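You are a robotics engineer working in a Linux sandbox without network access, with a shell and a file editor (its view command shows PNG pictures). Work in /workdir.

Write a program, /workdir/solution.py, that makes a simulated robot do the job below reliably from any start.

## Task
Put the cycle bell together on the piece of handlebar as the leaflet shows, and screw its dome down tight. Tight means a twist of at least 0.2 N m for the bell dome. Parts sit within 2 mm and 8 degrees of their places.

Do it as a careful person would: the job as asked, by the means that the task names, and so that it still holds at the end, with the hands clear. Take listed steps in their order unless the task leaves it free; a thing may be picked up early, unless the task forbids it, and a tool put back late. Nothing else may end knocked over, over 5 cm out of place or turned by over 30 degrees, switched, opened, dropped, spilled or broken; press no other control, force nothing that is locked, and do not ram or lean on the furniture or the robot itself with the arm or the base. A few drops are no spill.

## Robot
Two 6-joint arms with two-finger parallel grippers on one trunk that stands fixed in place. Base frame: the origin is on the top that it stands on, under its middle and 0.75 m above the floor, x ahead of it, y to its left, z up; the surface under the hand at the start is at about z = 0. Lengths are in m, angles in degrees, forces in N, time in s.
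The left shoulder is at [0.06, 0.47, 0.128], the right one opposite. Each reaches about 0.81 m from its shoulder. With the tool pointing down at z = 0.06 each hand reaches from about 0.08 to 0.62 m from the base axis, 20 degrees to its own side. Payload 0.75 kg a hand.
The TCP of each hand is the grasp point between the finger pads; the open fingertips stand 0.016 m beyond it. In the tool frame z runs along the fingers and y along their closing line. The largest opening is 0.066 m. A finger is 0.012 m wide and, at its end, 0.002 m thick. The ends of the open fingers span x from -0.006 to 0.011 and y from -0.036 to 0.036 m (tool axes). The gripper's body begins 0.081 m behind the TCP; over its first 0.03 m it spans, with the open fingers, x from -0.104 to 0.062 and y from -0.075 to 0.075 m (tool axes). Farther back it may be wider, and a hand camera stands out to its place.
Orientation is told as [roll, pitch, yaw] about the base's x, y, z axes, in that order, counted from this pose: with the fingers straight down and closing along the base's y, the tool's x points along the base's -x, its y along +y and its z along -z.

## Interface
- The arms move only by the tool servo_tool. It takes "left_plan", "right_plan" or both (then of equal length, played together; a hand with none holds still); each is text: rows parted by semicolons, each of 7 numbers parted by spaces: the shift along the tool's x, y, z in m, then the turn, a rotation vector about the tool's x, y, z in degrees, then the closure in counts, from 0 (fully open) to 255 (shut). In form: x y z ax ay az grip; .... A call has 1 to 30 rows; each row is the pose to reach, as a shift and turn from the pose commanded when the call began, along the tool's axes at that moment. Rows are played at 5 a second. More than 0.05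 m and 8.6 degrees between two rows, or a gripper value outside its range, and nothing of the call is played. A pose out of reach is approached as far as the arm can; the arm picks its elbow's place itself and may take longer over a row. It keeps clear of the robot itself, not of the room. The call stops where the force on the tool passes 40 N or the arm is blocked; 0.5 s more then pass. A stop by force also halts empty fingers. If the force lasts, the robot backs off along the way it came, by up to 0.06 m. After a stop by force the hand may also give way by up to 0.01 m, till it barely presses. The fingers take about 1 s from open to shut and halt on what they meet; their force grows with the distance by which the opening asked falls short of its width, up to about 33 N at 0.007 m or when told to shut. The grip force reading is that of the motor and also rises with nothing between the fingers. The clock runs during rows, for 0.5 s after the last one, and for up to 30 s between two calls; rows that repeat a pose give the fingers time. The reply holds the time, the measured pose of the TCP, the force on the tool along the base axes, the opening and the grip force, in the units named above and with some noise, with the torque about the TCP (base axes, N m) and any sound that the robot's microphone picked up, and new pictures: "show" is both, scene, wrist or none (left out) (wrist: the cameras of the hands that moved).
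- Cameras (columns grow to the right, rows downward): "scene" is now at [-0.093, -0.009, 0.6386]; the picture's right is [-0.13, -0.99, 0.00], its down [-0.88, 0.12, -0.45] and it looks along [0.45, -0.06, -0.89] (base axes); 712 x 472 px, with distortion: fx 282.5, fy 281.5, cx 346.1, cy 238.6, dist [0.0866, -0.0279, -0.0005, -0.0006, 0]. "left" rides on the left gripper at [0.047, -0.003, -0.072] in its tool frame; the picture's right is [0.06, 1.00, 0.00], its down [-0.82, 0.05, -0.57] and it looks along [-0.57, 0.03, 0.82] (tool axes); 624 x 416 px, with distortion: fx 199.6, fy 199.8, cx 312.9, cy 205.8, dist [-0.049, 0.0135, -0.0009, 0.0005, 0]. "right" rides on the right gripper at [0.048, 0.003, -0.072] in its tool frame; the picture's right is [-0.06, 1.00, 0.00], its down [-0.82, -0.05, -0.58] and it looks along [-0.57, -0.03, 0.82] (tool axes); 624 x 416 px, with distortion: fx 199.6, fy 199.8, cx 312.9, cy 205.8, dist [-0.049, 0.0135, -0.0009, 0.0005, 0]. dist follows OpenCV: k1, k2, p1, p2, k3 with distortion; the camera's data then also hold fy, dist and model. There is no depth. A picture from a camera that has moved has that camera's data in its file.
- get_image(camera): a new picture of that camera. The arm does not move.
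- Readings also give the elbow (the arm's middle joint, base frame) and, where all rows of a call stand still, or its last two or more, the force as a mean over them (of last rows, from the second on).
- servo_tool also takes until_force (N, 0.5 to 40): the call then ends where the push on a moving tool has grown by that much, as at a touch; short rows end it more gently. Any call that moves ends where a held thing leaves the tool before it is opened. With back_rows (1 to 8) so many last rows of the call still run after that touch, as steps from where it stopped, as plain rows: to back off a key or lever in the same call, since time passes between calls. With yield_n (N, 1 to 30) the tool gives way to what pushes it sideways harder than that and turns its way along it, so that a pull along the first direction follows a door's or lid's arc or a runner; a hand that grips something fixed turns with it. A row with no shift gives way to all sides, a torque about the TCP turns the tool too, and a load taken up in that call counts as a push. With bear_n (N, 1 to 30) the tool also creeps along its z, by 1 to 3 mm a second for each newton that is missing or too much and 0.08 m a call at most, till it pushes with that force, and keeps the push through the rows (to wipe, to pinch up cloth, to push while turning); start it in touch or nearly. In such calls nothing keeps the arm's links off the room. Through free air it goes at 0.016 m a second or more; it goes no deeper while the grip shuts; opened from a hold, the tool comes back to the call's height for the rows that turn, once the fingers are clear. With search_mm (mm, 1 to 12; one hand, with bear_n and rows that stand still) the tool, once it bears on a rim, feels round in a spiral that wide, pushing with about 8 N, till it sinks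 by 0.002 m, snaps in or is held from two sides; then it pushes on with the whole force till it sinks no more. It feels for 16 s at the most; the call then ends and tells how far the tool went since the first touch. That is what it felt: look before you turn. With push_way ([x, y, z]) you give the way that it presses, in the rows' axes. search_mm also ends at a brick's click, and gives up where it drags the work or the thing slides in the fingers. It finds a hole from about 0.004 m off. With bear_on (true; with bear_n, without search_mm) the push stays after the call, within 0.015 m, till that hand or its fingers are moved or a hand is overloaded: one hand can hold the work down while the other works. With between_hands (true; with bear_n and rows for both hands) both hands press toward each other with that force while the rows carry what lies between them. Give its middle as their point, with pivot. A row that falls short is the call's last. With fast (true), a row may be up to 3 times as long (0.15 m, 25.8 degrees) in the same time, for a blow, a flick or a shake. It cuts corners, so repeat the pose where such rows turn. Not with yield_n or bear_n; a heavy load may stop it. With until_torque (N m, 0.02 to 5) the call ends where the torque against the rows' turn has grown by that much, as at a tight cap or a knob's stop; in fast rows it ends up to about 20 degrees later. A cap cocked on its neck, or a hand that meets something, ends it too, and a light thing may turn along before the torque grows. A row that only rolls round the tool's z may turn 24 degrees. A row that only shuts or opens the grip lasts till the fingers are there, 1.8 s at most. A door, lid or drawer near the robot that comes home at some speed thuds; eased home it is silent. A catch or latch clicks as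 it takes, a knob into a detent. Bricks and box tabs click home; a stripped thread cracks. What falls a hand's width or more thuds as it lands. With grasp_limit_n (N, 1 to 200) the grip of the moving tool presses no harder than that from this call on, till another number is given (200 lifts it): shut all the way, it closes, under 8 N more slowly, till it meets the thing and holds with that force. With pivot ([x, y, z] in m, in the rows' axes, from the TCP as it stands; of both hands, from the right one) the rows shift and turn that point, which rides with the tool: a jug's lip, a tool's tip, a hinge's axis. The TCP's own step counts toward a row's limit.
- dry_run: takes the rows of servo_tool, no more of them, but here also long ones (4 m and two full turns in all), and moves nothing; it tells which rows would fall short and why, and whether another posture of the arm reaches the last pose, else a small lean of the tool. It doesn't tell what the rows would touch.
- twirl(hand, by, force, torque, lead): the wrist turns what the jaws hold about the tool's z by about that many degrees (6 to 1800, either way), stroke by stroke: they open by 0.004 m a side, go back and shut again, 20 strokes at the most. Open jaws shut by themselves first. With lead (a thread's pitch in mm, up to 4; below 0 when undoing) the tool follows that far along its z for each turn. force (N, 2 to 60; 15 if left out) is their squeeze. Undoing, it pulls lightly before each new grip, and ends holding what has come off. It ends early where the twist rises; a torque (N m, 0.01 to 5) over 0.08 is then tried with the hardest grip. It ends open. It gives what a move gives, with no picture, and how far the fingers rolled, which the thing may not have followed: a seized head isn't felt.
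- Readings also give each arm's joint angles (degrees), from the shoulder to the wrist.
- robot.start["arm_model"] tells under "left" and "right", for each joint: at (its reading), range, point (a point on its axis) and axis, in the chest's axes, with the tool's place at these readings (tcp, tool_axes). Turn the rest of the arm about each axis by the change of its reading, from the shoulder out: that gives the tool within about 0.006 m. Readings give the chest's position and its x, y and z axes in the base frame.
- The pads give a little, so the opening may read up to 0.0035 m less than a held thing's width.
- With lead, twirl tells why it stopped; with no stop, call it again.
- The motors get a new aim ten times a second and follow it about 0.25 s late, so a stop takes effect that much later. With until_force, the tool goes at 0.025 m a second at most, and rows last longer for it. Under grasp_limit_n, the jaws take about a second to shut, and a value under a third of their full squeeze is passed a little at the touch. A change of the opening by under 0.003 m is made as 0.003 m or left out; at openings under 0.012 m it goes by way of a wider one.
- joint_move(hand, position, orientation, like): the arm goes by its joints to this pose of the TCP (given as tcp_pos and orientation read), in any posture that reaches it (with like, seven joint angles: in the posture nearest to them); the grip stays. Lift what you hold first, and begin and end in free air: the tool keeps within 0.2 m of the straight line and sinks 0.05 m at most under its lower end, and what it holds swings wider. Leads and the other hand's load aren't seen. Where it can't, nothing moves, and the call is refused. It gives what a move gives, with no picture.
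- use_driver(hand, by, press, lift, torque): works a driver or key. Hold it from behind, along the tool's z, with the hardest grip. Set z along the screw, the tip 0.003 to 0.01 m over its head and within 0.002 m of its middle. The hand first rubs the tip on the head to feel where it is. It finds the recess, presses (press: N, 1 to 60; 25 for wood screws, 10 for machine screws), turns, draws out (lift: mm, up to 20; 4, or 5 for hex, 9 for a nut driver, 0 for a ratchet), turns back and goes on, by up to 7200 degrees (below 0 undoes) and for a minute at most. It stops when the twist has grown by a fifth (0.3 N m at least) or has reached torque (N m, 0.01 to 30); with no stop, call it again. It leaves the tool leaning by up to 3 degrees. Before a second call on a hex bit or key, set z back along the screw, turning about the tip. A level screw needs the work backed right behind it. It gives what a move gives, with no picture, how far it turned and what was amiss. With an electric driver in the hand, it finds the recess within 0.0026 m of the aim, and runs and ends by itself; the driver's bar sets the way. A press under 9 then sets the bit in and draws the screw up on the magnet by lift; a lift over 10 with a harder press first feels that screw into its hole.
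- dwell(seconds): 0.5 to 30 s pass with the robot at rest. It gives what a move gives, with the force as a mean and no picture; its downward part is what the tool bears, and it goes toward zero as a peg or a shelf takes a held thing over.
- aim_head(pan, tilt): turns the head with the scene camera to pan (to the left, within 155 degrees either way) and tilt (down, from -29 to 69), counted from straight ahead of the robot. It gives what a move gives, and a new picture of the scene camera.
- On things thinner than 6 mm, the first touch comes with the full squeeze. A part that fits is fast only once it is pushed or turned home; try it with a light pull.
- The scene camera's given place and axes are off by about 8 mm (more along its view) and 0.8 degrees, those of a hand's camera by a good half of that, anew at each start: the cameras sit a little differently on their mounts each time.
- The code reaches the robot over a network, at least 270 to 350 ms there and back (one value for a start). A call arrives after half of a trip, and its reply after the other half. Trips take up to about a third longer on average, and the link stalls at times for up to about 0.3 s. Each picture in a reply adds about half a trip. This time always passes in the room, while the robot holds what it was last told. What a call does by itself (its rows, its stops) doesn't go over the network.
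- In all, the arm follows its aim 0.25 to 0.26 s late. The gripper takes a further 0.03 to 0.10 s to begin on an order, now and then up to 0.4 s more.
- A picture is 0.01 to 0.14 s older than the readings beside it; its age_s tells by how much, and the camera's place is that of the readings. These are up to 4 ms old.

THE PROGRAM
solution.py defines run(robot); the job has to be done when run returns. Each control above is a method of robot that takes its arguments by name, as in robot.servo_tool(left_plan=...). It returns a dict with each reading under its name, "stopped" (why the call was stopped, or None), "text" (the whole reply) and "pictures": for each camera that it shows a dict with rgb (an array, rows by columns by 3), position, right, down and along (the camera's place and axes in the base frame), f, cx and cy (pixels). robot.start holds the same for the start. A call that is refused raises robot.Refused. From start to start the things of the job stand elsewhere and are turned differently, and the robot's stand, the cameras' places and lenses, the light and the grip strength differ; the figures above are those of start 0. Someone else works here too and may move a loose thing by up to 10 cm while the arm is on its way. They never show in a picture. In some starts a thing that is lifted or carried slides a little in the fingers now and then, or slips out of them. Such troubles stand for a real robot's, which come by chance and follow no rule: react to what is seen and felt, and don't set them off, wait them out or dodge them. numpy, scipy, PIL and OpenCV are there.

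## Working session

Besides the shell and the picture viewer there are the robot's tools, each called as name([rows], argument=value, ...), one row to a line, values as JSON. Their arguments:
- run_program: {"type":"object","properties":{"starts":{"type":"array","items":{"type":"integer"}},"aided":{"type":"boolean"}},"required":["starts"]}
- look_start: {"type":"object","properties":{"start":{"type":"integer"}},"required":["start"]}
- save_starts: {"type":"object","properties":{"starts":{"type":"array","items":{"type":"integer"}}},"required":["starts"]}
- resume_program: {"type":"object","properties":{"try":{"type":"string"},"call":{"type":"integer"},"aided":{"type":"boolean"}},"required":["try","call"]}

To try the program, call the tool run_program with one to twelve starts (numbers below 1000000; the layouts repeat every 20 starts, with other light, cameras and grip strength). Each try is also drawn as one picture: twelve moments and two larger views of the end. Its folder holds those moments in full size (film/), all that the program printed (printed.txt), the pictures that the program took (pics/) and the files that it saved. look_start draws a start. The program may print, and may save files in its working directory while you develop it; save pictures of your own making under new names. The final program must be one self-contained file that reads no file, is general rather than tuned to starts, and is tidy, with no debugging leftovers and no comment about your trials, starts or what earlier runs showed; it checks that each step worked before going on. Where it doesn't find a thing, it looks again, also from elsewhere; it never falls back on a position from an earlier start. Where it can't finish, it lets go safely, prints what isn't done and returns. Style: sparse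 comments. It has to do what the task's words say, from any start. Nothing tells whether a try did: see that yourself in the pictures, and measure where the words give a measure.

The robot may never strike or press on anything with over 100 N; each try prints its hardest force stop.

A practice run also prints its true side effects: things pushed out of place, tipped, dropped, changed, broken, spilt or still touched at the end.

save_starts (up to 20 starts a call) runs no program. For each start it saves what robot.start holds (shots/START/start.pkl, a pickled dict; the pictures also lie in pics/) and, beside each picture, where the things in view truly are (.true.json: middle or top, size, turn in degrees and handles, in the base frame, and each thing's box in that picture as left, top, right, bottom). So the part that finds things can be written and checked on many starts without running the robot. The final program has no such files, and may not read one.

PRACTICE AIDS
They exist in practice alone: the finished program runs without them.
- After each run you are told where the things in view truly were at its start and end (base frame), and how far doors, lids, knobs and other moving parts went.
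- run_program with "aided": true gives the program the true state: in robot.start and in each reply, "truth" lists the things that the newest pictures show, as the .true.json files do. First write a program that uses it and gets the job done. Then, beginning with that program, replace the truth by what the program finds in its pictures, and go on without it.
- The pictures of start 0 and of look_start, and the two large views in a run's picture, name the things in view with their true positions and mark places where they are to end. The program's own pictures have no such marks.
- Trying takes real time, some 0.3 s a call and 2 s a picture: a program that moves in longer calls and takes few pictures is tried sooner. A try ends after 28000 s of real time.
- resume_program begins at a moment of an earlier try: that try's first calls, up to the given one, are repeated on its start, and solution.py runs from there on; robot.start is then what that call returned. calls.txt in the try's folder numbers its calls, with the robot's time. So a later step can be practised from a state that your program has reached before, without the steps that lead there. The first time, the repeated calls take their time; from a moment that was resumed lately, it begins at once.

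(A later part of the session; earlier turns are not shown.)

```bash
cd /workdir && cat src/c_vision.py src/c_wfind.py
```

```text
# ---------------------------------------------------------------- fitting shapes to pictures

Fit = namedtuple("Fit", "pose quality seen information")


class Picture:
    """A picture with its lens, the camera's pose, and what is known to block the view."""

    def __init__(self, data):
        self.rgb = np.asarray(data["rgb"], np.float32)
        self.focal = np.array([data["f"], data.get("fy", data["f"])])
        self.centre = np.array([data["cx"], data["cy"]])
        self.dist = np.array(data.get("dist", np.zeros(5)), float)
        u, _, vt = np.linalg.svd(np.array([data["right"], data["down"], data["along"]]).T)
        self.camera = frame(u @ vt, np.array(data["position"]) * 1000)
        self.blocked = np.zeros(self.rgb.shape[:2], bool)

    def project(self, points):
        """Pixels of points given in the camera's frame."""
        z = np.maximum(points[..., 2], 1e-3)
        x, y = points[..., 0] / z, points[..., 1] / z
        k1, k2, p1, p2, k3 = self.dist
        r = np.minimum(x * x + y * y, 4)
        g = 1 + r * (k1 + r * (k2 + r * k3))
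        bent = [x * g + 2 * p1 * x * y + p2 * (r + 2 * x * x), y * g + p1 * (r + 2 * y * y) + 2 * p2 * x * y]
        return np.stack(bent, -1) * self.focal + self.centre

    def pixels(self, points):
        return self.project(apply(inv(self.camera), points))

    def rays(self, pixels):
        matrix = np.array([[self.focal[0], 0, self.centre[0]], [0, self.focal[1], self.centre[1]], [0, 0, 1]])
        flat = cv2.undistortPoints(np.asarray(pixels, float).reshape(-1, 1, 2), matrix, self.dist)[:, 0]
        return np.c_[flat, np.ones(len(flat))] @ self.camera[:3, :3].T

    def ground(self, pixels, z=0.):
        rays, eye = self.rays(pixels), self.camera[:3, 3]
        return eye + rays * ((z - eye[2]) / np.minimum(rays[:, 2:], -1e-3))

    def shows(self, points):
        local = apply(inv(self.camera), points)
        pixels = self.project(local)
        ok = (local[:, 2] > 15) & (abs(local[:, :2]) < 2 * local[:, 2:]).all(1)
        ok &= (pixels > 4).all(1) & (pixels < np.array(self.blocked.shape[::-1]) - 5).all(1)
        ok[ok] = ~self.blocked[tuple(np.round(pixels[ok, ::-1]).astype(int).T)]
        return ok

    def block_fingers(self, mount, width):
        mask = np.zeros(self.blocked.shape, np.uint8)
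        for side in (-1, 1):
            edge = self.project(apply(inv(mount), finger_corners(width, side)[[0, 1, 2, 3, 4, 5, 7]]))
            far = self.centre[0] + side * 900
            rest = [[edge[-1, 0], 900], [far, 900], [far, edge[0, 1] - 25], edge[0] + [side * 60, -8]]
            cv2.fillPoly(mask, [np.round(np.r_[edge, rest]).astype(np.int32)], 1)
        self.blocked = cv2.dilate(mask, cv2.getStructuringElement(cv2.MORPH_ELLIPSE, (5, 5))) > 0

    def outline(self, shape, pose, others=()):
        """The visible edge samples of a shape: indices, pixels and outward normals."""
        eye = self.camera[:3, 3]
        i, along, across = shape.visible(apply(inv(pose), eye))
        points = apply(pose, shape.points[i])
        ok = self.shows(points)
        for other, place in others:
            ok[ok] = ~other.hides(apply(inv(place), eye), apply(inv(place), points[ok]), shrink=-1.)
        i = i[ok]
        pixels, ahead, beside = [self.pixels(apply(pose, shape.points[i] + .1 * d)) for d in (0, along[ok], across[ok])]
        normals = unit(ahead - pixels)[:, ::-1] * [1, -1]
        return i, pixels, normals * np.sign((normals * (beside - pixels)).sum(1))[:, None]

    def contrast(self, shape, i, pixels, normals, reach):
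        """Each sample's edge strength at offsets along its normal."""
        offsets = np.arange(-reach - 1.5, reach + 1.6, .5)
        grid = pixels[:, None] + offsets[:, None] * normals[:, None]
        along = (normals[:, ::-1] * [-.8, .8])[:, None]
        colours = sum(cv2.remap(self.rgb, (grid + k * along).astype(np.float32), None, cv2.INTER_CUBIC,
                                borderMode=cv2.BORDER_REPLICATE) for k in (-1, 0, 1)) / 3
        v = (colours * shape.cue[i, None]).sum(2)
        step = (v[:, :-4] + v[:, 1:-3] - v[:, 3:-1] - v[:, 4:]) / 2
        return offsets[2:-2], np.where(shape.signed[i, None] > 0, step, abs(step))

    def match(self, shape, pose, reach, others=()):
        """Edges found near those of a shape: indices, pixels, normals and weights (0 where none is found)."""
        i, pixels, normals = self.outline(shape, pose, others)
        if not len(i):
            return i, pixels, normals, np.zeros(0)
        offsets, step = self.contrast(shape, i, pixels, normals, reach)
        inner = step[:, 1:-1]
        peak = (inner >= step[:, :-2]) & (inner > step[:, 2:]) & (inner > 4)
        best = np.where(peak, np.sqrt(abs(inner)) / (1 + (offsets[1:-1] / reach) ** 2), 0).argmax(1)
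        rows = np.arange(len(i))
        a, b, c = [step[rows, best + k] for k in range(3)]
        shift = (offsets[best + 1] + .25 * (a - c) / np.minimum(a - 2 * b + c, -1e-6)) * peak[rows, best]
        return i, pixels + shift[:, None] * normals, normals, shape.weight[i] * b * b / (b * b + 100) * peak[rows, best]

    def best_shift(self, shape, pose, reach, others=()):
        """The shift in pixels at which a shape's outline agrees best with the picture, and how well."""
        i, pixels, normals = self.outline(shape, pose, others)
        if len(i) < 12:
            return np.zeros(2), 0.
        offsets, step = self.contrast(shape, i, pixels, normals, int(reach * 1.5))
        shifts = np.mgrid[-reach:reach + 1, -reach:reach + 1].reshape(2, -1).T
        k = np.clip(np.round((shifts @ normals.T - offsets[0]) * 2).astype(int), 0, len(offsets) - 1)
        score = np.tanh(cv2.dilate(step, np.ones((1, 3))) / 15)[np.arange(len(i)), k] @ shape.weight[i] / shape.weight[i].sum()
        return shifts[score.argmax()], score.max()

    def lined_up(self, shape, pose, reach, others=()):
        """The pose moved level to where the shape's outline agrees best with the picture, and how well it does."""
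        for within in (reach, reach // 3 + 1):
            shift, score = self.best_shift(shape, pose, within, others)
            point = apply(pose, shape.middle)
            pose = frame(None, self.ground(self.pixels(point) + shift, point[2])[0] - point) @ pose
        return pose, score

    def fit(self, shape, guess, sigma, reaches=(4, 3, 2, 2), others=(), start=None, axes=None):
        """The pose that fits the edges best, given a guess and its spread (or covariance) along its own or the given axes."""
        axes = guess if axes is None else axes
        local = inv(axes) @ guess
        x = np.zeros(6) if start is None else untwist(inv(axes) @ start @ inv(local))
        prior = np.linalg.inv(sigma if np.ndim(sigma) == 2 else np.diag(np.square(sigma)))
        for reach in reaches:
            i, pixels, normals, weights = self.match(shape, axes @ twist(x) @ local, reach, others)
            if np.count_nonzero(weights) < 8:
                return Fit(guess, 0., 0., np.zeros((6, 6)))

            def misses(v):
                return ((self.pixels(apply(axes @ twist(v) @ local, shape.points[i])) - pixels) * normals).sum(1)

            slopes = np.array([(misses(x + .01 * e) - misses(x)) / .01 for e in np.eye(6)]).T
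            for _ in range(3):
                miss = misses(x)
                weighted = slopes.T * weights / (1 + (5 * miss / reach) ** 2)
                x = x - np.linalg.solve(weighted @ slopes + prior, weighted @ miss + prior @ x)
        seen = shape.weight[i].sum()
        return Fit(axes @ twist(x) @ local, weights @ (abs(misses(x)) < .8) / seen, seen, weighted @ slopes)


# ---------------------------------------------------------------- finding things

CELL = 2.
GRID = np.moveaxis(np.mgrid[-80:720:CELL, -440:440:CELL], 0, -1)
# What a fallen part may lie on: its height, and its half size about the stand's middle.
SUPPORTS = (0, None), (3.8, (30, 74)), (FLOOR + 2, (30, 30))
ROBOT = [(MAST, at()), (MAST_FOOT, at()), (SHOULDER, at(60, 470)), (SHOULDER, at(60, -470))]


def ramp(v, low, high):
    return np.clip((v - low) / (high - low), 0, 1).astype(np.float32)


def cells(points):
    return np.round((points[..., 1::-1] - GRID[0, 0, ::-1]) / CELL).astype(np.int32)


def average(values, polygon, yaw=0.):
    """The mean of a map over a polygon laid on each of its cells."""
    corners = (polygon @ turn(z=yaw)[:2, :2].T)[:, ::-1] / CELL
    r = int(abs(corners).max()) + 1
    kernel = cv2.fillPoly(np.zeros((2 * r + 1, 2 * r + 1), np.float32), [np.round(corners + r).astype(np.int32)], 1)
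    return cv2.filter2D(values, -1, kernel / kernel.sum(), borderType=cv2.BORDER_CONSTANT)


class TopView:
    """A picture laid flat at the height z, as maps of how each place differs from the wood, and from an earlier picture."""

    def __init__(self, picture, z=0., earlier=None):
        self.picture, self.z, self.eye = picture, z, picture.camera[:3, 3]
        points = np.dstack([GRID, np.full(GRID.shape[:2], z)])
        self.free = picture.shows(points.reshape(-1, 3)).reshape(GRID.shape[:2])
        self.free &= np.linalg.norm(points - self.eye, axis=2) < 3 * (self.eye[2] - z)
        pixels = picture.pixels(points).astype(np.float32)
        logs = np.log(cv2.remap(picture.rgb, pixels, None, cv2.INTER_LINEAR) + 6)
        self.hide(ROBOT)
        warm = self.free & (logs[..., 0] - logs[..., 2] > .5) & (logs[..., 0] - logs[..., 1] < .6)
        logs -= np.median(logs[warm], 0) if warm.sum() > 500 else np.log([130, 98, 65])
        light, red, blue = logs.mean(2), logs[..., 0] - logs[..., 1], logs @ [-.5, -.5, 1]
        around = cv2.medianBlur(np.uint8(255 * ramp(light, -2, 2)), 41) / 255 * 4 - 2
        self.maps = {"red": ramp(red, .08, .2) * ramp(logs @ [1, -2, 1], .25, .55), "blue": ramp(blue, .6, .9), "vivid": ramp(blue, 1.05, 1.4),
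                     "pale": ramp(blue, .12, .28) * ramp(-blue, -.85, -.6) * ramp(light, -.6, -.2),
                     "white": ramp(blue, .12, .28) * ramp(light, 0, .4),
                     "wood": ramp(-np.hypot(red, blue), -.22, -.1),
                     "dark": ramp(around - light, .3, .8) * ramp(-red, -.15, -.03) * ramp(-blue, -.9, -.7),
                     "brass": ramp(-blue, .05, .2) * ramp(-red, -.2, -.1) * ramp(light - around, -.5, -.1)}
        if earlier is not None:
            change = abs(cv2.GaussianBlur(picture.rgb - earlier.rgb, (0, 0), 1)).max(2)
            self.maps["changed"] = ramp(cv2.remap(change, pixels, None, cv2.INTER_LINEAR), 8, 25)

    def hide(self, things, margin=3):
        mask = np.zeros(self.free.shape, np.uint8)
        for shape, pose in things:
            for _, _, corners in shape.solids:
                view = apply(pose, corners) - self.eye
                shadow = self.eye + view * np.minimum((self.z - self.eye[2]) / np.minimum(view[:, 2:], -1e-3), 8)
                hull = cv2.convexHull(cells(shadow))
                cv2.polylines(cv2.fillConvexPoly(mask, hull, 1), [hull], True, 1, margin)
        self.free &= mask == 0

    def __getitem__(self, colour):
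        return self.maps[colour] * self.free

    def peaks(self, score, least, apart, most):
        score, found = score * self.free, []
        while len(found) < most and score.max() > least:
            found.append((GRID[np.unravel_index(score.argmax(), score.shape)], score.max()))
            score[np.linalg.norm(GRID - found[-1][0], axis=2) < apart] = 0
        return found

    def leaflet(self):
        """The leaflet's front edge: a long white band with wood before it."""
        found = []
        for yaw in range(-30, 31, 2):
            white = average(self["white"], box(2, 16, -210, 210), yaw)
            score = white - average(self["white"], box(-16, -2, -210, 210), yaw) + white * average(self["wood"], box(-40, -4, -210, 210), yaw)
            found += [(value, at(*spot, 0, yaw)) for spot, value in self.peaks(score, .8, 0, 1)]
        return max(found, key=lambda f: f[0])[1] if found else None

    def stand(self):
        fits = []
        for spot, _ in self.peaks(average(self["blue"], box(-28, 28, -72, 72)), .15, 80, 2):
            fits.append(search(self.picture, STAND, [at(*spot, 0, yaw) for yaw in range(-40, 41, 5)], 36))
        return max(fits, key=lambda f: f.quality, default=None)

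    def spots(self, part, fallen=False):
        """Places where the colours suit a part, with how well they do."""
        score = average(self[part.colour], circle(part.radius))
        if part is STRIKER:
            dark = average(self["dark"], circle(10))
            score = 4 * np.sqrt(abs(score * dark)) * average(self["wood"], circle(40))
            if fallen:
                score = np.maximum(score, dark - average(self["dark"], circle(28)))
        elif part is BRIDGE and fallen:
            score = np.maximum(average(self["vivid"], circle(8)), score - average(self["blue"], circle(20)))
        elif part.colour == "pale":
            score = 1.8 * (score - average(self["pale"], circle(part.radius * 1.5)))
        elif part is LEVER:
            score = 2 * score
        if fallen and "changed" in self.maps:
            blob = average(self["changed"], circle(part.radius / 2 + 4)) - average(self["changed"], circle(2 * part.radius + 15))
            score = np.maximum(.4 * np.minimum(score, 1), 1.5 * blob)
        return self.peaks(score, .1, 1.5 * part.radius + 10, 4 + 2 * fallen)

    def fits(self, part, others, stand=None):
        """A part fitted at each place that has its colours, with a mark for how likely it is there.
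        With the stand's pose given, the part is one that fell: it may lie tipped, or on the stand."""
        found = []
        for spot, colour in self.spots(part, stand is not None):
            fits = lying(self.picture, part, np.r_[spot, self.z], others, stand)
            fit = max(fits, key=evidence)
            found.append((fit.quality * min(1, colour / .7) * min(1, fit.seen / 35), part, fit))
        return found


def evidence(fit):
    return fit.seen * (fit.quality - .2)


def level_axes(shape, pose):
    return frame(None, apply(pose, shape.middle))


def search(picture, shape, guesses, spread, others=()):
    """The best fit of a shape that lies within spread of one of a series of turned guesses."""
    distance = np.linalg.norm(apply(guesses[0], shape.middle) - picture.camera[:3, 3])
    reach = int(np.clip(spread * picture.focal[0] / distance, 3, 30))
    starts, scores = zip(*[picture.lined_up(shape, guess, reach, others) for guess in guesses])
    scores = np.array(scores)
    # Each peak over the turns gets its chance, and so do the turns next to the highest.
    peaks = scores + .1 * (scores >= np.maximum(np.roll(scores, 1), np.roll(scores, -1)))
    fits = [picture.fit(shape, starts[k], (15, 15, .3, .1, .1, 10), (3, 2, 2, 2), others, axes=level_axes(shape, starts[k]))
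            for k in np.argsort(-peaks)[:5]]
    return max(fits, key=lambda f: f.quality)


def lying(picture, part, point, others, stand=None):
    """Fits of a part that is seen toward a point: upright on the table or, given the stand, in each way that it may lie."""
    fits = []
    for level, reach in SUPPORTS if stand is not None else SUPPORTS[:1]:
        for rest in part.rests if stand is not None else part.rests[:1]:
            spot = picture.ground(picture.pixels(point), level + part.centre(rest)[2])[0]
            if reach is None or (abs(apply(inv(stand), spot)[:2]) < reach).all():
                fits.append(search(picture, part.shape, [at(*spot[:2], level) @ pose for pose in part.headings(rest, 8)], 16, others))
    return fits


def identify(pictures, part, points, others, stand):
    """The pose of a fallen part near one of the points that suits the pictures best: flat or, if much likelier, leaning."""
    found = []
    for k, point in product(range(len(pictures)), points):
        for start in lying(pictures[k], part, point, others, stand):
            for sigma, trust in (((3, 3, 1, .5, .5, 5), 1.), ((3, 3, 4, 15, 15, 8), .8)):
                pose, spread, fits = start.pose, np.diag(np.square(sigma)), []
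                for picture in pictures[k:] + pictures[:k]:
                    fits.append(picture.fit(part.shape, pose, spread, (5, 4, 3, 2, 2), others, axes=level_axes(part.shape, pose)))
                    pose = fits[-1].pose
                    spread = np.linalg.inv(np.linalg.inv(spread) + fits[-1].information) + np.diag([1, 1, 1, 1, 1, 1.])
                found.append((trust * sum(map(evidence, fits)), min(f.quality for f in fits), pose))
    return max(found, key=lambda f: f[0])[1:]


def survey(picture, parts, leaflet, others, fallen, stand, earlier):
    """Where a picture shows the parts: marks and poses for each, the likeliest first."""
    view = TopView(picture, 6., earlier)
    view.hide([(LEAFLET, leaflet)])
    fits = [f for part in parts if part in fallen for f in view.fits(part, others, stand)]
    view.hide(others)
    fits += [f for part in parts if part not in fallen for f in view.fits(part, others)]
    found, taken = {part: [] for part in parts}, []
    for mark, part, fit in sorted(fits, key=lambda f: -f[0]):
        middle = part.centre(fit.pose)
        if mark > .15 and all(np.linalg.norm(middle - place) > .8 * max(radius, part.radius) for place, radius in taken):
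            if not found[part]:
                taken.append((middle, part.radius))
            found[part].append((mark, fit.pose))
    return found
```

```bash
cd /workdir && cat src/d_arm.py src/e_plan.py src/f_load.py
```

```text
# ---------------------------------------------------------------- arms

OPENINGS = [0, 9.9, 18.9, 34.9, 49.9, 65.6], [255, 220, 180, 120, 60, 0]
WIDE = 65.6
# How far each joint trails its command, at first guess.
BACKLASH = np.array([.16, .7, .3, .12, .2, .18])


class Trouble(Exception):
    """A step did not work."""


def nominal_mount(hand):
    x = np.array([.06 * SIDE[hand], .9982, 0])
    z = np.array([-.574, .0345 * SIDE[hand], .8182])
    z = unit(z - x * (x @ z))
    return frame(np.array([x, np.cross(z, x), z]).T, [47.5, -2.8 * SIDE[hand], -72])


def between(a, b, step, angle=7.):
    """Evenly spaced poses on the straight way from a (left out) to b."""
    move = untwist(inv(a) @ b)
    n = int(max(1, np.ceil(np.linalg.norm(move[:3]) / step), np.ceil(np.linalg.norm(move[3:]) / angle)))
    return [a @ twist(move * (k + 1) / n) for k in range(n)]


class Arm:
    """One arm, moved in true poses: it allows for joint offsets and friction, and knows its camera's mount."""

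    def __init__(self, robot, hand):
        self.robot, self.hand = robot, hand
        self.mount = nominal_mount(hand)
        self.offsets, self.base = np.zeros(6), np.eye(4)
        self.stand, self.sightings = None, []
        self.grip = 0
        self.lead = np.c_[np.zeros(6), BACKLASH]
        self.doubt = np.array([np.diag([1, (b / 2) ** 2]) for b in BACKLASH])
        self.read(robot.start)
        self.forget_aim()

    def read(self, reply):
        self.reply = reply
        angles = Rotation.from_euler("xyz", reply[self.hand + "_orientation"], degrees=True)
        self.joints = inverse(self.hand, frame(angles.as_matrix(), np.array(reply[self.hand + "_tcp_pos"]) * 1000) @ DOWN)
        self.width = reply[self.hand + "_width"] * 1000
        self.push = reply[self.hand + "_wrist_force"][2]
        self.bears = self.push > 5
        self.torque = reply[self.hand + "_wrist_torque"][2]
        return reply

    def forget_aim(self):
        """After a call that moved the commanded pose by itself, takes it to be where the tool is."""
        self.aim = self.joints.copy()
        self.doubt[:, 0, 0] += BACKLASH ** 2

    def pose(self, joints):
        return self.base @ forward(self.hand, joints + self.offsets)

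    @property
    def tool(self):
        return self.pose(self.joints)

    def solve(self, pose):
        return inverse(self.hand, inv(self.base) @ pose) - self.offsets

    def heading(self, point):
        return np.degrees(np.arctan2(*(point - shoulder(self.hand))[1::-1]))

    def play(self, aims, look=False, hold=1, **options):
        """Commands a series of joint angles; tells whether all of it was played."""
        poses = [forward(self.hand, self.aim)]
        for aim in aims:
            poses += between(poses[-1], forward(self.hand, aim), 45, 8)
        poses += poses[-1:] * hold
        while len(poses) > 1:
            rows = [untwist(inv(poses[0]) @ pose) for pose in poses[1:21]]
            poses = poses[len(rows):]
            plan = ";".join("%.6f %.6f %.6f %.4f %.4f %.4f %d" % (*row[:3] / 1000, *row[3:], self.grip) for row in rows)
            show = "wrist" if look and len(poses) == 1 else "none"
            reply = self.read(self.robot.servo_tool(**{self.hand + "_plan": plan}, show=show, **options))
            if reply["stopped"] or "out of reach" in reply["text"]:
                self.forget_aim()
                return False
        self.aim = np.array(aims[-1])
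        return True

    def follow(self, path, look=False, touch=False):
        """Goes through a series of joint angles, leading each joint by its backlash."""
        before = q = self.joints
        lead, run, aims = self.aim - q, np.zeros(6), []
        for target in path:
            step, q = target - q, target
            run = np.where(step * run < 0, step, run + step)
            edge = self.lead[:, 0] + np.sign(run) * self.lead[:, 1] * np.where(abs(run) < .3, .85, 1)
            lead = lead + (edge - lead) * np.clip(abs(step) / .04, 0, 1) * (np.sign(run) * (edge - lead) > 0)
            aims.append(q + lead)
        done = self.play(aims, look)
        if done and not touch and not self.bears:
            self.learn_backlash(run, self.joints - before)
        return done

    def learn_backlash(self, asked, moved):
        """A Kalman filter for each joint on the middle and the half width of its dead band."""
        for j in range(6):
            self.doubt[j] += np.diag([.0003, .0001]) * (1 + abs(moved[1:3]).sum())
            way = np.array([1, np.sign(asked[j])])
            miss = self.aim[j] - self.joints[j] - way @ self.lead[j]
            if abs(asked[j]) > 1 or moved[j] * way[1] > .1 or miss * way[1] > 0:
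                gain = self.doubt[j] @ way / (way @ self.doubt[j] @ way + .15 ** 2)
                self.lead[j] += gain * miss
                self.doubt[j] -= np.outer(gain, way @ self.doubt[j])
        self.lead[:, 1] = np.clip(self.lead[:, 1], BACKLASH / 4, BACKLASH * 2)

    def line(self, a, b, step):
        return [self.solve(pose) for pose in between(a, b, step)]

    def move(self, pose, step=20, look=False, touch=False):
        return self.follow(self.line(self.tool, pose, step), look, touch)

    def relax(self, press=0.):
        """Aims at where the arm stands, or by press below it."""
        return self.play([inverse(self.hand, raised(forward(self.hand, self.joints + self.lead[:, 0]), -press))])

    def open(self, width, look=False):
        self.grip = round(np.interp(width, *OPENINGS))
        return self.play([self.aim], look)

    def shut(self, force=200, look=False):
        self.grip = 255
        return self.play([self.aim], look, grasp_limit_n=force)

    def roll(self, to, step, **options):
        """Turns the last joint alone; tells whether it got there."""
        while abs(to - self.aim[5]) > .01:
            by = np.clip(to - self.aim[5], -170, 170)
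            rows = np.linspace(0, by, int(min(30, np.ceil(abs(by) / step))) + 1)[1:]
            plan = ";".join("0 0 0 0 0 %.3f %d" % (row, self.grip) for row in rows)
            if self.read(self.robot.servo_tool(**{self.hand + "_plan": plan}, show="none", **options))["stopped"]:
                self.forget_aim()
                return False
            self.aim[5] += by
        return True

    def within_reach(self, pose, pull=0):
        """The pose drawn toward the shoulder by pull, and farther if the arm would be stretched."""
        inward = unit((shoulder(self.hand) - pose[:3, 3]) * [1, 1, 0])
        while self.solve(at(*inward * pull) @ pose)[2] < JOINT_LOW[2] + 3 and pull < 300:
            pull += 4
        return at(*inward * pull) @ pose

    def picture(self):
        """The hand camera's picture from where the arm stands now."""
        if self.hand not in self.reply.get("pictures", {}):
            self.reply = {**self.reply, "pictures": self.robot.get_image(camera=self.hand)["pictures"]}
        picture = Picture(self.reply["pictures"][self.hand])
        picture.camera = self.tool @ self.mount
        picture.block_fingers(self.mount, self.width)
        return picture

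    def calibrate_mount(self):
        """Finds how the camera sits on the hand from its view of the fingers at three openings."""
        information, pull = np.diag(1 / np.array([3, 3, 4, .45, .45, .45]) ** 2), np.zeros(6)
        nominal = nominal_mount(self.hand)
        # The fingers are fitted in the camera's frame, so that their pose errs as the mount does.
        for width in (14, 36, WIDE):
            self.open(width, look=True)
            picture = self.picture()
            picture.camera, picture.blocked = np.eye(4), picture.blocked & False
            fingers = finger_shape(self.width).moved(inv(nominal))
            guess = twist(np.linalg.solve(information, pull))
            if not pull.any():
                guess = at(*picture.best_shift(fingers, guess, 22)[0] * .35)
            fit = picture.fit(fingers, np.eye(4), [3, 3, 4, .45, .45, .45], (10, 8, 6, 4, 3, 2, 2), start=guess)
            if fit.quality > .4:
                information += fit.information
                pull += fit.information @ untwist(fit.pose)
        if not pull.any():
            raise Trouble("the %s camera does not show its fingers" % self.hand)
        self.mount = nominal @ inv(twist(np.linalg.solve(information, pull)))

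    def learn(self, picture, fit, known=None):
        """Refits the joint offsets to all sightings of the stand, whose place may be known from the other arm."""
        spread = np.linalg.inv(fit.information + np.eye(6) * 1e-3) + np.diag([.4, .4, .4, .1, .1, .1]) ** 2
        self.sightings.append((self.joints, self.mount @ inv(picture.camera) @ fit.pose, np.linalg.cholesky(np.linalg.inv(spread)).T))

        def misses(x):
            stand = inv(at(x[6], x[7], 0, x[8]))
            return np.concatenate([x[:6] / 1.5] + [weight @ untwist(stand @ forward(self.hand, q + x[:6]) @ seen)
                                                   for q, seen, weight in self.sightings])

        x = least_squares(misses, np.r_[self.offsets, fit.pose[:2, 3], yaw_of(fit.pose)], loss="soft_l1", f_scale=2).x
        shift = np.mean([forward(self.hand, q) - forward(self.hand, q + x[:6]) for q, _, _ in self.sightings], 0)[:2, 3]
        self.offsets, self.base = x[:6], at(*(shift if known is None else known[:2, 3] - x[6:8]))
        self.stand = self.base @ at(x[6], x[7], 0, x[8])


# ---------------------------------------------------------------- planning

NO_WAY = 100.
# How much wider than a part the fingers are opened to take it, and to let it go.
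SPARES, SPARE_TO_LET_GO = (14, 8), 5
MOST_TIPPED = 25

Thing = namedtuple("Thing", "shape pose margin")
# A hold on a part at a pose: what it costs, the tool's pose and the opening.
Option = namedtuple("Option", "cost pose tool opening")
Way = namedtuple("Way", "cost arm hold start end")
NOWHERE = Way(NO_WAY, None, None, None, None)


class Hold:
    """The tool's pose on a part, leaning about the line on which the fingers close."""

    def __init__(self, grip, lean):
        self.grip, self.lean = grip, lean
        self.pose = at(*grip[:4]) @ frame(turn(x=grip.roll) @ turn(y=lean)) @ at(z=-grip.bite) @ DOWN @ frame(None, -TIP)
        sight = unit(apply(self.pose, nominal_mount("left")[:3, 3]) - grip[:3])
        # To line a part up over its pin the camera has to look down on it.
        self.blindness = max(0, np.degrees(np.arccos(sight[2])) - 42) / 4
        self.mounts = abs(lean) <= 36 and not grip.handle
        self.failures = 0


@lru_cache(None)
def holds_on(part):
    holds = [Hold(grip, lean) for grip in part.grips for lean in range(-180, 180, 12)]
    return [hold for hold in holds if part.shape.distance(apply(hold.pose, gripper_points(hold.grip.width + 3))) > 0]


def crowding(points, things):
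    """A cost for how near the points come to things."""
    cost = 0.
    for shape, pose, margin in things:
        floor = min(0, margin - 2)
        distance = shape.distance(apply(inv(pose), points))
        cost += NO_WAY if distance < floor else 10 * (max(0, margin - distance) / (margin - floor)) ** 2
    return cost


def strain(arm, *poses):
    room = min(slack(arm.solve(pose)) for pose in poses)
    return NO_WAY if room < 2 else max(0, 10 - room) / 8


def option(arm, hold, pose, things, spares, rise):
    """What it takes to hold a part at a pose; the tool is raised a little where the fingers would meet the table."""
    tool = pose @ hold.pose
    lean, slant = np.degrees([np.arccos(np.clip(-tool[2, 2], -1, 1)), np.arcsin(min(1, abs(tool[2, 1])))])
    cost = NO_WAY if lean > 56 or slant > 30 else strain(arm, tool, raised(tool, rise))
    best = Option(NO_WAY, pose, tool, 0)
    for k, spare in enumerate(spares if cost < NO_WAY else ()):
        opening = min(hold.grip.width + spare, WIDE)
        local = gripper_points(round(opening), round(hold.grip.width - 1))
        points = apply(tool, local)
        lift = max(0, .3 - (points[:, 2] - 3 * (local[:, 2] < -60)).min())
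        crowded = crowding(points + [0, 0, lift], things) if lift < 4 else NO_WAY
        total = cost + crowded + k + lift / 2 + lean / 24 + (slant / 15) ** 2 + abs(arm.solve(tool)[5]) / 500
        best = min(best, Option(total, pose, raised(tool, lift), opening), key=lambda o: o.cost)
        if crowded < 1:
            break
    return best


def options(arm, part, pose, things, holds, spares=SPARES, rise=20):
    """For each hold that is possible, its best option among the poses that look the same."""
    found = {}
    for hold in holds:
        best = min((option(arm, hold, pose @ twin, things, spares, rise) for twin in part.twins), key=lambda o: o.cost)
        if best.cost < NO_WAY:
            found[hold] = best._replace(cost=best.cost + hold.grip.cost + hold.failures)
    return found


def best_way(arm, starts, ends):
    ways = [Way(starts[hold].cost + ends[hold].cost, arm, hold, starts[hold], ends[hold]) for hold in starts if hold in ends]
    return cheapest(ways)


def cheapest(ways):
    return min(ways, key=lambda way: way.cost, default=NOWHERE)


def shortlist(found, part, pose, count=8):
    """The cheapest of the holds in found that come from above when the part is at pose."""
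    upright = [hold for hold in found if any(abs(tipping(pose @ twin @ hold.pose)) < 7 for twin in part.twins)]
    return sorted(upright, key=lambda hold: found[hold].cost + hold.grip.cost)[:count]


def turns_to_stand(pose):
    """How many times a part has to be set down before it is upright."""
    return int(tilt_of(pose) > 20) + int(tilt_of(pose) > 125)


def tipping(tool):
    """How far a tool has to turn about its closing line not to lean too far over the table."""
    lean = np.degrees(np.arctan2(tool[2, 0], -tool[2, 2]))
    return np.clip(lean, -44, 36) - lean if abs(tool[2, 1]) < .3 else 90.


def laying_down(arm, part, pose, things, starts):
    """Options to lay a part down with the likeliest of the holds in starts; let go a little tipped, it settles by itself."""
    ways, found = [], {}
    for hold, twin in product(starts, part.twins):
        tool = pose @ twin @ hold.pose
        tip = tipping(tool)
        if abs(tip) < MOST_TIPPED:
            ways.append((abs(tip) / 3 + hold.grip.cost + hold.failures, hold, tool @ frame(turn(y=tip)) @ inv(hold.pose)))
    likeliest = list(dict.fromkeys(hold for _, hold, _ in sorted(ways, key=lambda way: way[0] + starts[way[1]].cost)))[:8]
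    for extra, hold, tipped in ways:
        if hold in likeliest:
            end = option(arm, hold, raised(tipped, -part.lowest(tipped)), things, SPARES, 20)
            if end.cost < NO_WAY and (hold not in found or end.cost + extra < found[hold].cost):
                found[hold] = end._replace(cost=end.cost + extra)
    return found


@lru_cache(None)
def righting_holds(part, turns):
    """The holds in which a part can be laid down so that it needs fewer turns, with a guess at their cost."""
    poses = [rest @ twin for rest in part.rests if turns_to_stand(rest) < turns for twin in part.twins]
    tips = {hold: min(abs(tipping(pose @ hold.pose)) for pose in poses) for hold in holds_on(part)}
    return {hold: Option(15 * turns + tip / 3, None, None, 0) for hold, tip in tips.items() if tip < MOST_TIPPED}


def route(arm, target, points, things):
    """Joint angles on a way to the target that keeps the points (in the tool's frame) clear of things."""
    def risk(path, near, floor):
        worst = 0.
        for q in path:
            swept = apply(arm.pose(q), points)
            worst = max(worst, crowding(swept, near) + max(0, floor - swept[:, 2].min()) + NO_WAY * (slack(q) < -3))
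        return worst

    def way_up(end, height):
        lowest = apply(end, points)[:, 2].min()
        # On the way up a thing may be as near as it is at the start.
        near = [thing._replace(margin=min(thing.margin, thing.shape.distance(apply(inv(thing.pose) @ end, points)) - 1)) for thing in things]
        rise, ways = max(0, height - lowest), []
        for k, pose in enumerate((raised(end, rise), backed(end, rise / max(.5, -end[2, 2])))):
            for pull in (0, 50, 120):
                high = arm.within_reach(pose, pull)
                cost = risk(arm.line(end, high, 8), near, min(lowest - 1, 10)) + risk([arm.solve(high)], wide, 0) / 2
                ways.append((cost + pull / 100 + k / 10, high))
                if cost < .1 and len(ways) == 1:
                    return ways[0]
        return min(ways, key=lambda way: way[0])

    wide = [thing._replace(margin=min(thing.margin + 14, 39)) for thing in things]
    best = np.inf, None
    for height in (20, 45, 70, 100, 125, 160):
        if height / 200 > best[0]:
            break
        (up, a), (down, b) = way_up(arm.tool, height), way_up(target, height)
        qa, qb = arm.solve(a), arm.solve(b)
        across = list(np.linspace(qa, qb, int(max(abs(qb - qa).max() / 7, gap(a, b) / 20)) + 2))
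        path = arm.line(arm.tool, a, 15) + across + [qb] + arm.line(b, target, 12)
        best = min(best, (height / 200 + up + down + risk(across, wide, 15), path), key=lambda b: b[0])
    if best[0] >= NO_WAY:
        raise Trouble("the %s hand has no clear way" % arm.hand)
    return best[1]


# ---------------------------------------------------------------- a part in the fingers

class Load:
    def __init__(self, arm, part, hold, pose):
        self.arm, self.part, self.hold = arm, part, hold
        self.held = inv(arm.tool) @ pose
        self.held[1, 3] -= self.contact[1]
        self.settled, self.quality = self.held, 0.

    @property
    def pose(self):
        return self.arm.tool @ self.held

    @property
    def contact(self):
        """The middle of the grip, from the fingertips along the tool's axes."""
        return apply(self.held, self.hold.grip[:3]) - TIP

    @property
    def is_held(self):
        return self.arm.grip == 255 and self.arm.width > 1.5

    def tool_for(self, pose):
        return pose @ inv(self.held)

    def points(self):
        return np.r_[gripper_points(round(self.arm.width)), apply(self.held, self.part.shape.skin)]

    def look(self, first=False, free=True):
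        """Sees how the part sits in the fingers now; unless it is on its pin, it may have slid."""
        if not self.is_held or abs(self.arm.width - self.hold.grip.width + 1) > 3.5:
            raise Trouble("the %s is not properly in the fingers" % self.part.name)
        tool, picture, shape = self.arm.tool, self.arm.picture(), self.part.shape
        pads, guess = tool @ frame(None, TIP - [0, 0, 3]), tool @ self.settled
        fit = picture.fit(shape, guess, (1.2, .5, 1.5, 1.5, 2.5, 5) if first else (.7, .4, .7, .7, 1.5, 3), axes=pads)
        slides = [np.zeros(6)] + [sign * v for v in np.diag([3., 0, 3, 0, 14, 12])[[0, 2, 4, 5]] for sign in (-1, 1)]
        if fit.quality < .35:
            slides += [2 * v for v in slides[1:]]
        slid = max([picture.fit(shape, guess, (3, .5, 2, 1.5, 10, 12), (6, 4, 3, 2, 2), start=pads @ twist(v) @ inv(pads) @ guess, axes=pads)
                    for v in slides], key=evidence)
        note("   held", untwist(inv(pads) @ fit.pose @ inv(guess) @ pads), fit.quality, "loose", untwist(inv(pads) @ slid.pose @ inv(guess) @ pads), slid.quality)
        has_slid = free and slid.quality > max(.3, fit.quality * 1.15 + .05) and slid.seen > .6 * fit.seen
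        note("   SLID") if has_slid else None
        fit = slid if has_slid else fit
        self.held, self.quality = inv(tool) @ fit.pose, fit.quality
        if has_slid or first:
            self.settled = self.held
```

```bash
cd /workdir && cat src/g_table.py; cat dev/hook.py dev/drop.py dev/check.py
```

```text
# ---------------------------------------------------------------- knowing the table and moving over it

HEAD_AIMS = (0, 58), (-20, 50), (20, 50), (0, 68)
SPINS = 0, 90, -90, 180, 45, -45, 135, -135


class Table:
    def __init__(self, robot):
        self.robot = robot
        self.arms = [Arm(robot, hand) for hand in SIDE]
        self.stand = self.leaflet = self.overview = None
        self.scene_shift = np.zeros(3)
        # Loose things have places in the base frame, seated ones in the stand's.
        self.places, self.seated = {}, {}
        self.fallen, self.misleading = set(), []

    def stand_for(self, arm):
        return self.stand if arm is None or arm.stand is None else arm.stand

    def fixtures(self, stand, but=None):
        return [(STAND, stand)] + [(part.shape, stand @ pose) for part, pose in self.seated.items() if part is not but]

    def obstacles(self, arm, but=None, near=7):
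        return ([Thing(*thing, near) for thing in self.fixtures(self.stand_for(arm), but)]
                + [Thing(*thing, 15) for thing in ROBOT] + [Thing(LEAFLET, self.leaflet, 25)]
                + [Thing(part.shape, pose, max(near, 8)) for part, pose in self.places.items() if part is not but])

    def nearest_arm(self, point):
        return min(self.arms, key=lambda arm: np.linalg.norm(point - shoulder(arm.hand)) + 60 * (arm.stand is None))

    # ------------------------------------------------------------ moving

    def travel(self, arm, target, load=None, look=True, but=None):
        points = load.points() if load else gripper_points(round(arm.width))
        if not arm.follow(route(arm, target, points, self.obstacles(arm, load.part if load else but)), look):
            raise Trouble("the %s hand was stopped on its way" % arm.hand)

    def park(self, arm):
        home = at(345, 370 * SIDE[arm.hand], 225) @ DOWN
        if self.stand is None:
            arm.move(home, 35)
        elif gap(arm.tool, home) > 40:
            self.travel(arm, home, look=False)

    def viewpoints(self, arm, point, distance, spins=SPINS, clear=True):
        """Poses from which the tool points at a point, the most upright first."""
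        things = self.obstacles(arm, near=16)
        for lean, spin in [(lean, spin) for lean in range(0, 60, 10) for spin in spins]:
            pose = at(*point, arm.heading(point)) @ frame(turn(y=-lean)) @ at(0, 0, distance + lean / 2, spin) @ DOWN
            ends = apply(inv(self.stand_for(arm)), [(pose @ arm.mount)[:3, 3], point])
            if strain(arm, pose, raised(pose, 10)) < 1 and crowding(apply(pose, gripper_points(66)), things) < 1:
                if not (clear and STAND.hides(ends[0], ends[1:], shrink=1.)[0]):
                    yield pose

    def look_at(self, arm, point, distances, spins=SPINS, clear=True):
        """A picture from the first viewpoint that can be reached, if any."""
        view = next((view for distance in distances for view in self.viewpoints(arm, point, distance, spins, clear)), None)
        if view is not None:
            self.travel(arm, view)
            return arm.picture()

    def take_turn(self, arm):
        """Parks the other arm; on its first turn, an arm learns its own errors from views of the stand."""
        other = self.arms[arm is self.arms[0]]
        self.park(other)
        if len(arm.sightings) >= 3:
            return
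        if arm.stand is None:
            self.park(arm)
            arm.calibrate_mount()
        for distance, spin in ((125, 0), (95, 70), (95, -70), (90, 0), (110, 35), (110, -35), (140, 0)):
            guess = self.stand_for(arm)
            picture = self.look_at(arm, guess[:3, 3] + [0, 0, 40], [distance], [spin], False) if len(arm.sightings) < 4 else None
            if picture is None:
                continue
            start = search(picture, STAND, [guess @ at(yaw=yaw) for yaw in (-6, -3, 0, 3, 6)], 36, self.fixtures(guess)[1:]).pose
            fit = picture.fit(STAND, guess, (15, 15, 10, 4, 4, 4), (8, 6, 4, 3, 2, 2), self.fixtures(start)[1:], start)
            note("  calib", arm.hand, untwist(inv(guess) @ fit.pose), fit.quality, fit.seen)
            if fit.quality > .45:
                arm.learn(picture, fit, other.stand)
                shift = arm.stand[:3, 3] - self.stand[:3, 3]
                self.scene_shift += shift
                self.stand, self.leaflet = at(*shift) @ self.stand, at(*shift) @ self.leaflet
                self.places = {part: at(*shift) @ pose for part, pose in self.places.items()}
        if len(arm.sightings) < 3:
            raise Trouble("the %s camera does not show the stand" % arm.hand)
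        note("  stand", arm.stand[:2, 3], yaw_of(arm.stand), "offsets", arm.offsets, "base", arm.base[:2, 3])

    # ------------------------------------------------------------ looking

    def scene(self, aim):
        picture = Picture(self.robot.aim_head(pan=aim[0], tilt=aim[1])["pictures"]["scene"])
        picture.camera[:3, 3] += self.scene_shift
        return picture

    def find_stand(self):
        for arm in self.arms:
            self.park(arm)
        for aim in HEAD_AIMS:
            view = TopView(self.scene(aim))
            self.leaflet = view.leaflet()
            if self.leaflet is not None:
                view.hide([(LEAFLET, self.leaflet)], 7)
                fit = view.stand()
                if fit is not None and fit.quality > .4:
                    self.stand = at(*fit.pose[:2, 3], 0, yaw_of(fit.pose))
                    return
        raise Trouble("the stand and the leaflet were not found")

    def note_places(self, picture, arm=None, sought=None, earlier=None):
        """Takes the places of the loose things from a picture; tells whether it shows the one sought."""
        stand, shown = self.stand_for(arm), []
        loose = [part for part in (*PARTS, REST) if part not in self.seated]
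        for part, found in survey(picture, loose, self.leaflet, self.fixtures(stand), self.fallen, stand, earlier).items():
            for mark, pose in found:
                moved = gap(pose, self.places[part]) if part in self.places else np.inf
                least = .17 if arm is None or moved < 30 else .25 if part is sought else .5
                if part in self.fallen:
                    least = max(least, .26 if arm is None else .35 if gap(pose, picture.camera) < 220 else .7)
                if mark > least and not any(p is part and (by is arm or by is not None) and gap(pose, place) < 15 for p, by, place in self.misleading):
                    note("  sees", part.name, mark, pose[:3, 3], yaw_of(pose), tilt_of(pose), "moved", moved) if moved > 3 or part is sought else None
                    self.places[part] = pose
                    shown.append(part)
                    break
        return sought in shown

    def scan(self, part, aim=HEAD_AIMS[0]):
        """Looks with the head's camera; a fallen part shows by what has changed since it was taken."""
        for arm in self.arms:
            self.park(arm)
        picture, usual = self.scene(aim), aim == HEAD_AIMS[0]
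        if usual and part not in self.fallen:
            self.overview = picture
        leaflet = TopView(picture).leaflet()
        self.leaflet = self.leaflet if leaflet is None else leaflet
        return self.note_places(picture, sought=part, earlier=self.overview if usual and picture is not self.overview else None)

    def glance(self, part, x, y):
        point = np.array([x, y, 0])
        arm = self.nearest_arm(point)
        self.take_turn(arm)
        arm.open(WIDE)
        picture = self.look_at(arm, point, (125, 160), clear=False)
        return picture is not None and self.note_places(picture, arm, part)

    def seek(self, part, near=None):
        """Looks for a part with the head's camera, then with the hands': where it fell, about the stand and all over."""
        if self.scan(part) or part in self.places:
            return
        spots = [] if near is None else [near[:2]]
        spots += [apply(self.stand, (x, y, 0))[:2] for x, y in ((90, 0), (-50, 0), (70, -90), (70, 90))]
        spots += [(x, y) for y in (-60, -220, 60, 220) for x in (130, 280, 430)]
        if not any(self.glance(part, *spot) for spot in spots) and not any(self.scan(part, aim) for aim in HEAD_AIMS[1:]):
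            self.fallen.add(part)
            self.misleading = []
            raise Trouble("the %s was not found" % part.name)

    def examine(self, part):
        """Finds how a part lies, from above and then from close views on two sides."""
        arm = self.nearest_arm(part.centre(self.places[part]))
        self.take_turn(arm)
        arm.open(WIDE)
        place, others, quality = self.places[part], self.fixtures(arm.stand), 0.
        picture = self.look_at(arm, part.centre(place), (100, 130))
        if picture is not None:
            self.note_places(picture, arm)
            quality, pose = identify([picture], part, [part.centre(place), part.centre(self.places[part])], others, arm.stand)
            note("  first look", quality, pose[:3, 3], yaw_of(pose), tilt_of(pose), part.lowest(pose))
        if quality > .25:
            self.places[part], point, pictures, sides = pose, part.centre(pose), [], []
            for view in (view for distance in (50, 75, 100) for view in self.viewpoints(arm, point, distance)):
                side = unit((view @ arm.mount)[:3, 3] - point)
                if len(sides) < 2 and all(side @ other < .88 for other in sides):
                    self.travel(arm, view)
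                    pictures.append(arm.picture())
                    sides.append(side)
            quality, pose = identify(pictures or [picture], part, [point], others, arm.stand)
            note("  examined", len(pictures), quality, pose[:3, 3], yaw_of(pose), tilt_of(pose), part.lowest(pose))
        if quality < .33:
            self.misleading.append((part, None if picture is None else arm, place))
            del self.places[part]
            raise Trouble("the %s is not where it was seen" % part.name)
        self.places[part] = pose

    def sight(self, arm, load=None):
        """The stand's pose as the hand's camera sees it now."""
        others = self.fixtures(arm.stand)[1:] + ([(load.part.shape, load.pose)] if load else [])
        picture = arm.picture()
        fit = picture.fit(STAND, arm.stand, (1, 1, 1, .3, .3, .3), (4, 3, 2, 2), others)
        if fit.quality < .55:
            start = picture.lined_up(STAND, arm.stand, 14, others)[0]
            fit = max(fit, picture.fit(STAND, arm.stand, (4, 4, 3, 1, 1, 1), (6, 4, 3, 2, 2), others, start), key=lambda f: f.quality)
        note("   sight", untwist(inv(arm.stand) @ fit.pose), fit.quality, fit.seen)
        if fit.quality < .3:
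            raise Trouble("the stand is not where it was")
        return fit.pose

    def refit(self, arm, part, pose, reach):
        picture, others = arm.picture(), self.fixtures(arm.stand)
        start = picture.lined_up(part.shape, pose, reach, others)[0]
        tilt = .3 if tilt_of(pose) < 1 else 2
        fit = picture.fit(part.shape, pose, (3, 3, 1.3, tilt, tilt, 5), (4, 3, 2, 2), others, start, level_axes(part.shape, pose))
        note("  refit", (fit.pose - pose)[:3, 3], wrap(yaw_of(fit.pose) - yaw_of(pose)), fit.quality, "at", fit.pose[:3, 3])
        if fit.quality < .3:
            raise Trouble("the %s has moved" % part.name)
        return fit.pose




# DEV
import pickle as _pk, time as _time, traceback as _tb
np.set_printoptions(precision=2,suppress=True,linewidth=220)
_LOG=[];_NOTES=[]
def note(*a):
    _NOTES.append('[%d] '%len(_LOG)+' '.join(('%.2f'%x if isinstance(x,float) else str(x)) for x in a))
def _decode(r):
    return {**r,'pictures':{c:{**p,'rgb':cv2.imdecode(p['rgb'],1) if p['rgb'].ndim<3 else p['rgb']} for c,p in r.get('pictures',{}).items()}}
class _Rec:
    def __init__(s,r):
        s._r=r; s.start=r.start; s.Refused=r.Refused; s._old=[]
        if globals().get('RESUME'):
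            s.start,l=_pk.load(open('/workdir/runs/%s/log.pkl'%RESUME[0],'rb')); s._old=l[:RESUME[1]]
    def __getattr__(s,n):
        def f(**k):
            if len(_LOG)<len(s._old):
                o=s._old[len(_LOG)]; _LOG.append(o)
                if (n,k)!=o[:2]: note('REPLAY DIFFERS',n,o[0])
                return _decode(o[2])
            if 'experiment' in globals() and s._old and not _JOB[1:]:
                _JOB.append(1); raise _Switch()
            try: r=getattr(s._r,n)(**k)
            except s.Refused as e:
                note('REFUSED',n,e); raise
            _LOG.append((n,k,{**r,'pictures':{c:{**p,'rgb':cv2.imencode('.png',np.asarray(p['rgb'],np.uint8))[1]} for c,p in r.get('pictures',{}).items()}}))
            if r.get('stopped'): note('STOPPED',r['stopped'])
            for key in r:
                if 'sound' in key or 'reach' in key or 'heard' in key: note('REPLY',key,r[key])
            return r
        return f
class _Switch(BaseException): pass
_JOB=[]
def _run(robot):
    _JOB.append(Job(robot))
    try: _JOB[0].work()
    except _Switch: experiment(_JOB[0])
def run(robot):
    t=_time.process_time(); rec=_Rec(robot)
    try: _run(rec)
    except Exception: _NOTES.append(_tb.format_exc()); print('CRASH',_tb.format_exc()[-600:])
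    finally:
        print('calls',len(_LOG),'pics',sum(len(x[2]['pictures']) for x in _LOG),'t',max([x[2].get('t',0) for x in _LOG]+[0]),'cpu %.0f'%(_time.process_time()-t))
        open('notes.txt','w').write('\n'.join(_NOTES)+'\n'); _pk.dump((rec.start,_LOG),open('log.pkl','wb'))

_DROPS={}
_travel=Table.travel
def _drop_travel(self,arm,target,load=None,look=True,but=None):
    rng=_DROPS.setdefault('rng',np.random.default_rng(int(sum(self.robot.start['left_tcp_pos'])*1e4+np.asarray(self.robot.start['pictures']['scene']['rgb'],float).sum())%100000))
    if 'which' not in _DROPS: _DROPS['which']=[PARTS[k] for k in DROP] if isinstance(DROP,tuple) else [PARTS[k] for k in rng.choice(5,DROP,replace=False)]
    if load is not None and load.part in _DROPS['which']:
        _DROPS['which'].remove(load.part)
        path=route(arm,target,load.points(),self.obstacles(arm,load.part))
        n=max(1,int(len(path)*rng.uniform(.05,.9)))
        arm.follow(path[:n]); note('DROP',load.part.name,load.pose[:3,3],'stand',arm.stand[:2,3])
        arm.open(min(WIDE,arm.width+12)); arm.shut()
        raise Trouble('the %s hand was stopped on its way'%arm.hand)
    return _travel(self,arm,target,load,look,but)
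Table.travel=_drop_travel
import sys,glob,pickle,re,numpy as np
N={'red thumb lever':('lev',(-24,-3,54),-90,360),'cream gear wheel':('gea',(0,-15,51),0,0),'blue gear bridge':('bri',(-9.5,-8.5,59.5),-34.4,180),'bell striker':('str',(0,0,60),90,180),'bell dome':('dom',(0,0,68),0,0)}
for d in sorted(sum([glob.glob(f'/workdir/runs/{a}*') for a in sys.argv[1:]],[])):
    s,l=pickle.load(open(d+'/log.pkl','rb')); notes=open(d+'/notes.txt').read()
    H={n:[] for n in N}
    for i,(_,_,r) in enumerate(l):
        for t in r.get('truth') or []:
            if t['name'] in N: H[t['name']].append((i+1,np.array(t['centre'])*1000,t['yaw'],t.get('tilt',0)))
    out=d.split('/')[-1]
    if H['bell dome']:
        S=H['bell dome'][-1][1]*[1,1,0]
        for n,(k,c,y,p) in N.items():
            def err(h): return np.linalg.norm(h[1]-S-c),((h[2]-y+p/2)%p-p/2 if p else 0),h[3]
            if not H[n]: continue
            ok=[e[0]<(4 if k=='dom' else 2.1) and abs(e[1])<=8 and e[2]<8 for e in map(err,H[n])]
            since=H[n][max([j+1 for j,o in enumerate(ok) if not o]+[0])][0] if ok[-1] else -1
            first=next((H[n][j][0] for j,o in enumerate(ok) if o),-1)
            e=err(H[n][-1]); out+=' |%s %.1f %+d t%d @%d%s'%(k,*e,first,'' if since==first else '/%d'%since)
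    F=max(np.linalg.norm(r[h+'_wrist_force']) for _,_,r in l for h in ('left','right') if h+'_wrist_force' in r)
    tw=re.findall(r'tighten \[([^]]*)\]',notes); tw=[max(map(float,t.split())) for t in tw]
    print(out,'F%.0f'%F,tw,*['%s:%d'%(k,notes.count(k)) for k in ('NOT IN','SLID','STRAIGHTEN','RELAY','TROUBLE','STOPPED','examined','REPLY') if notes.count(k)>(k=='STOPPED')])
```

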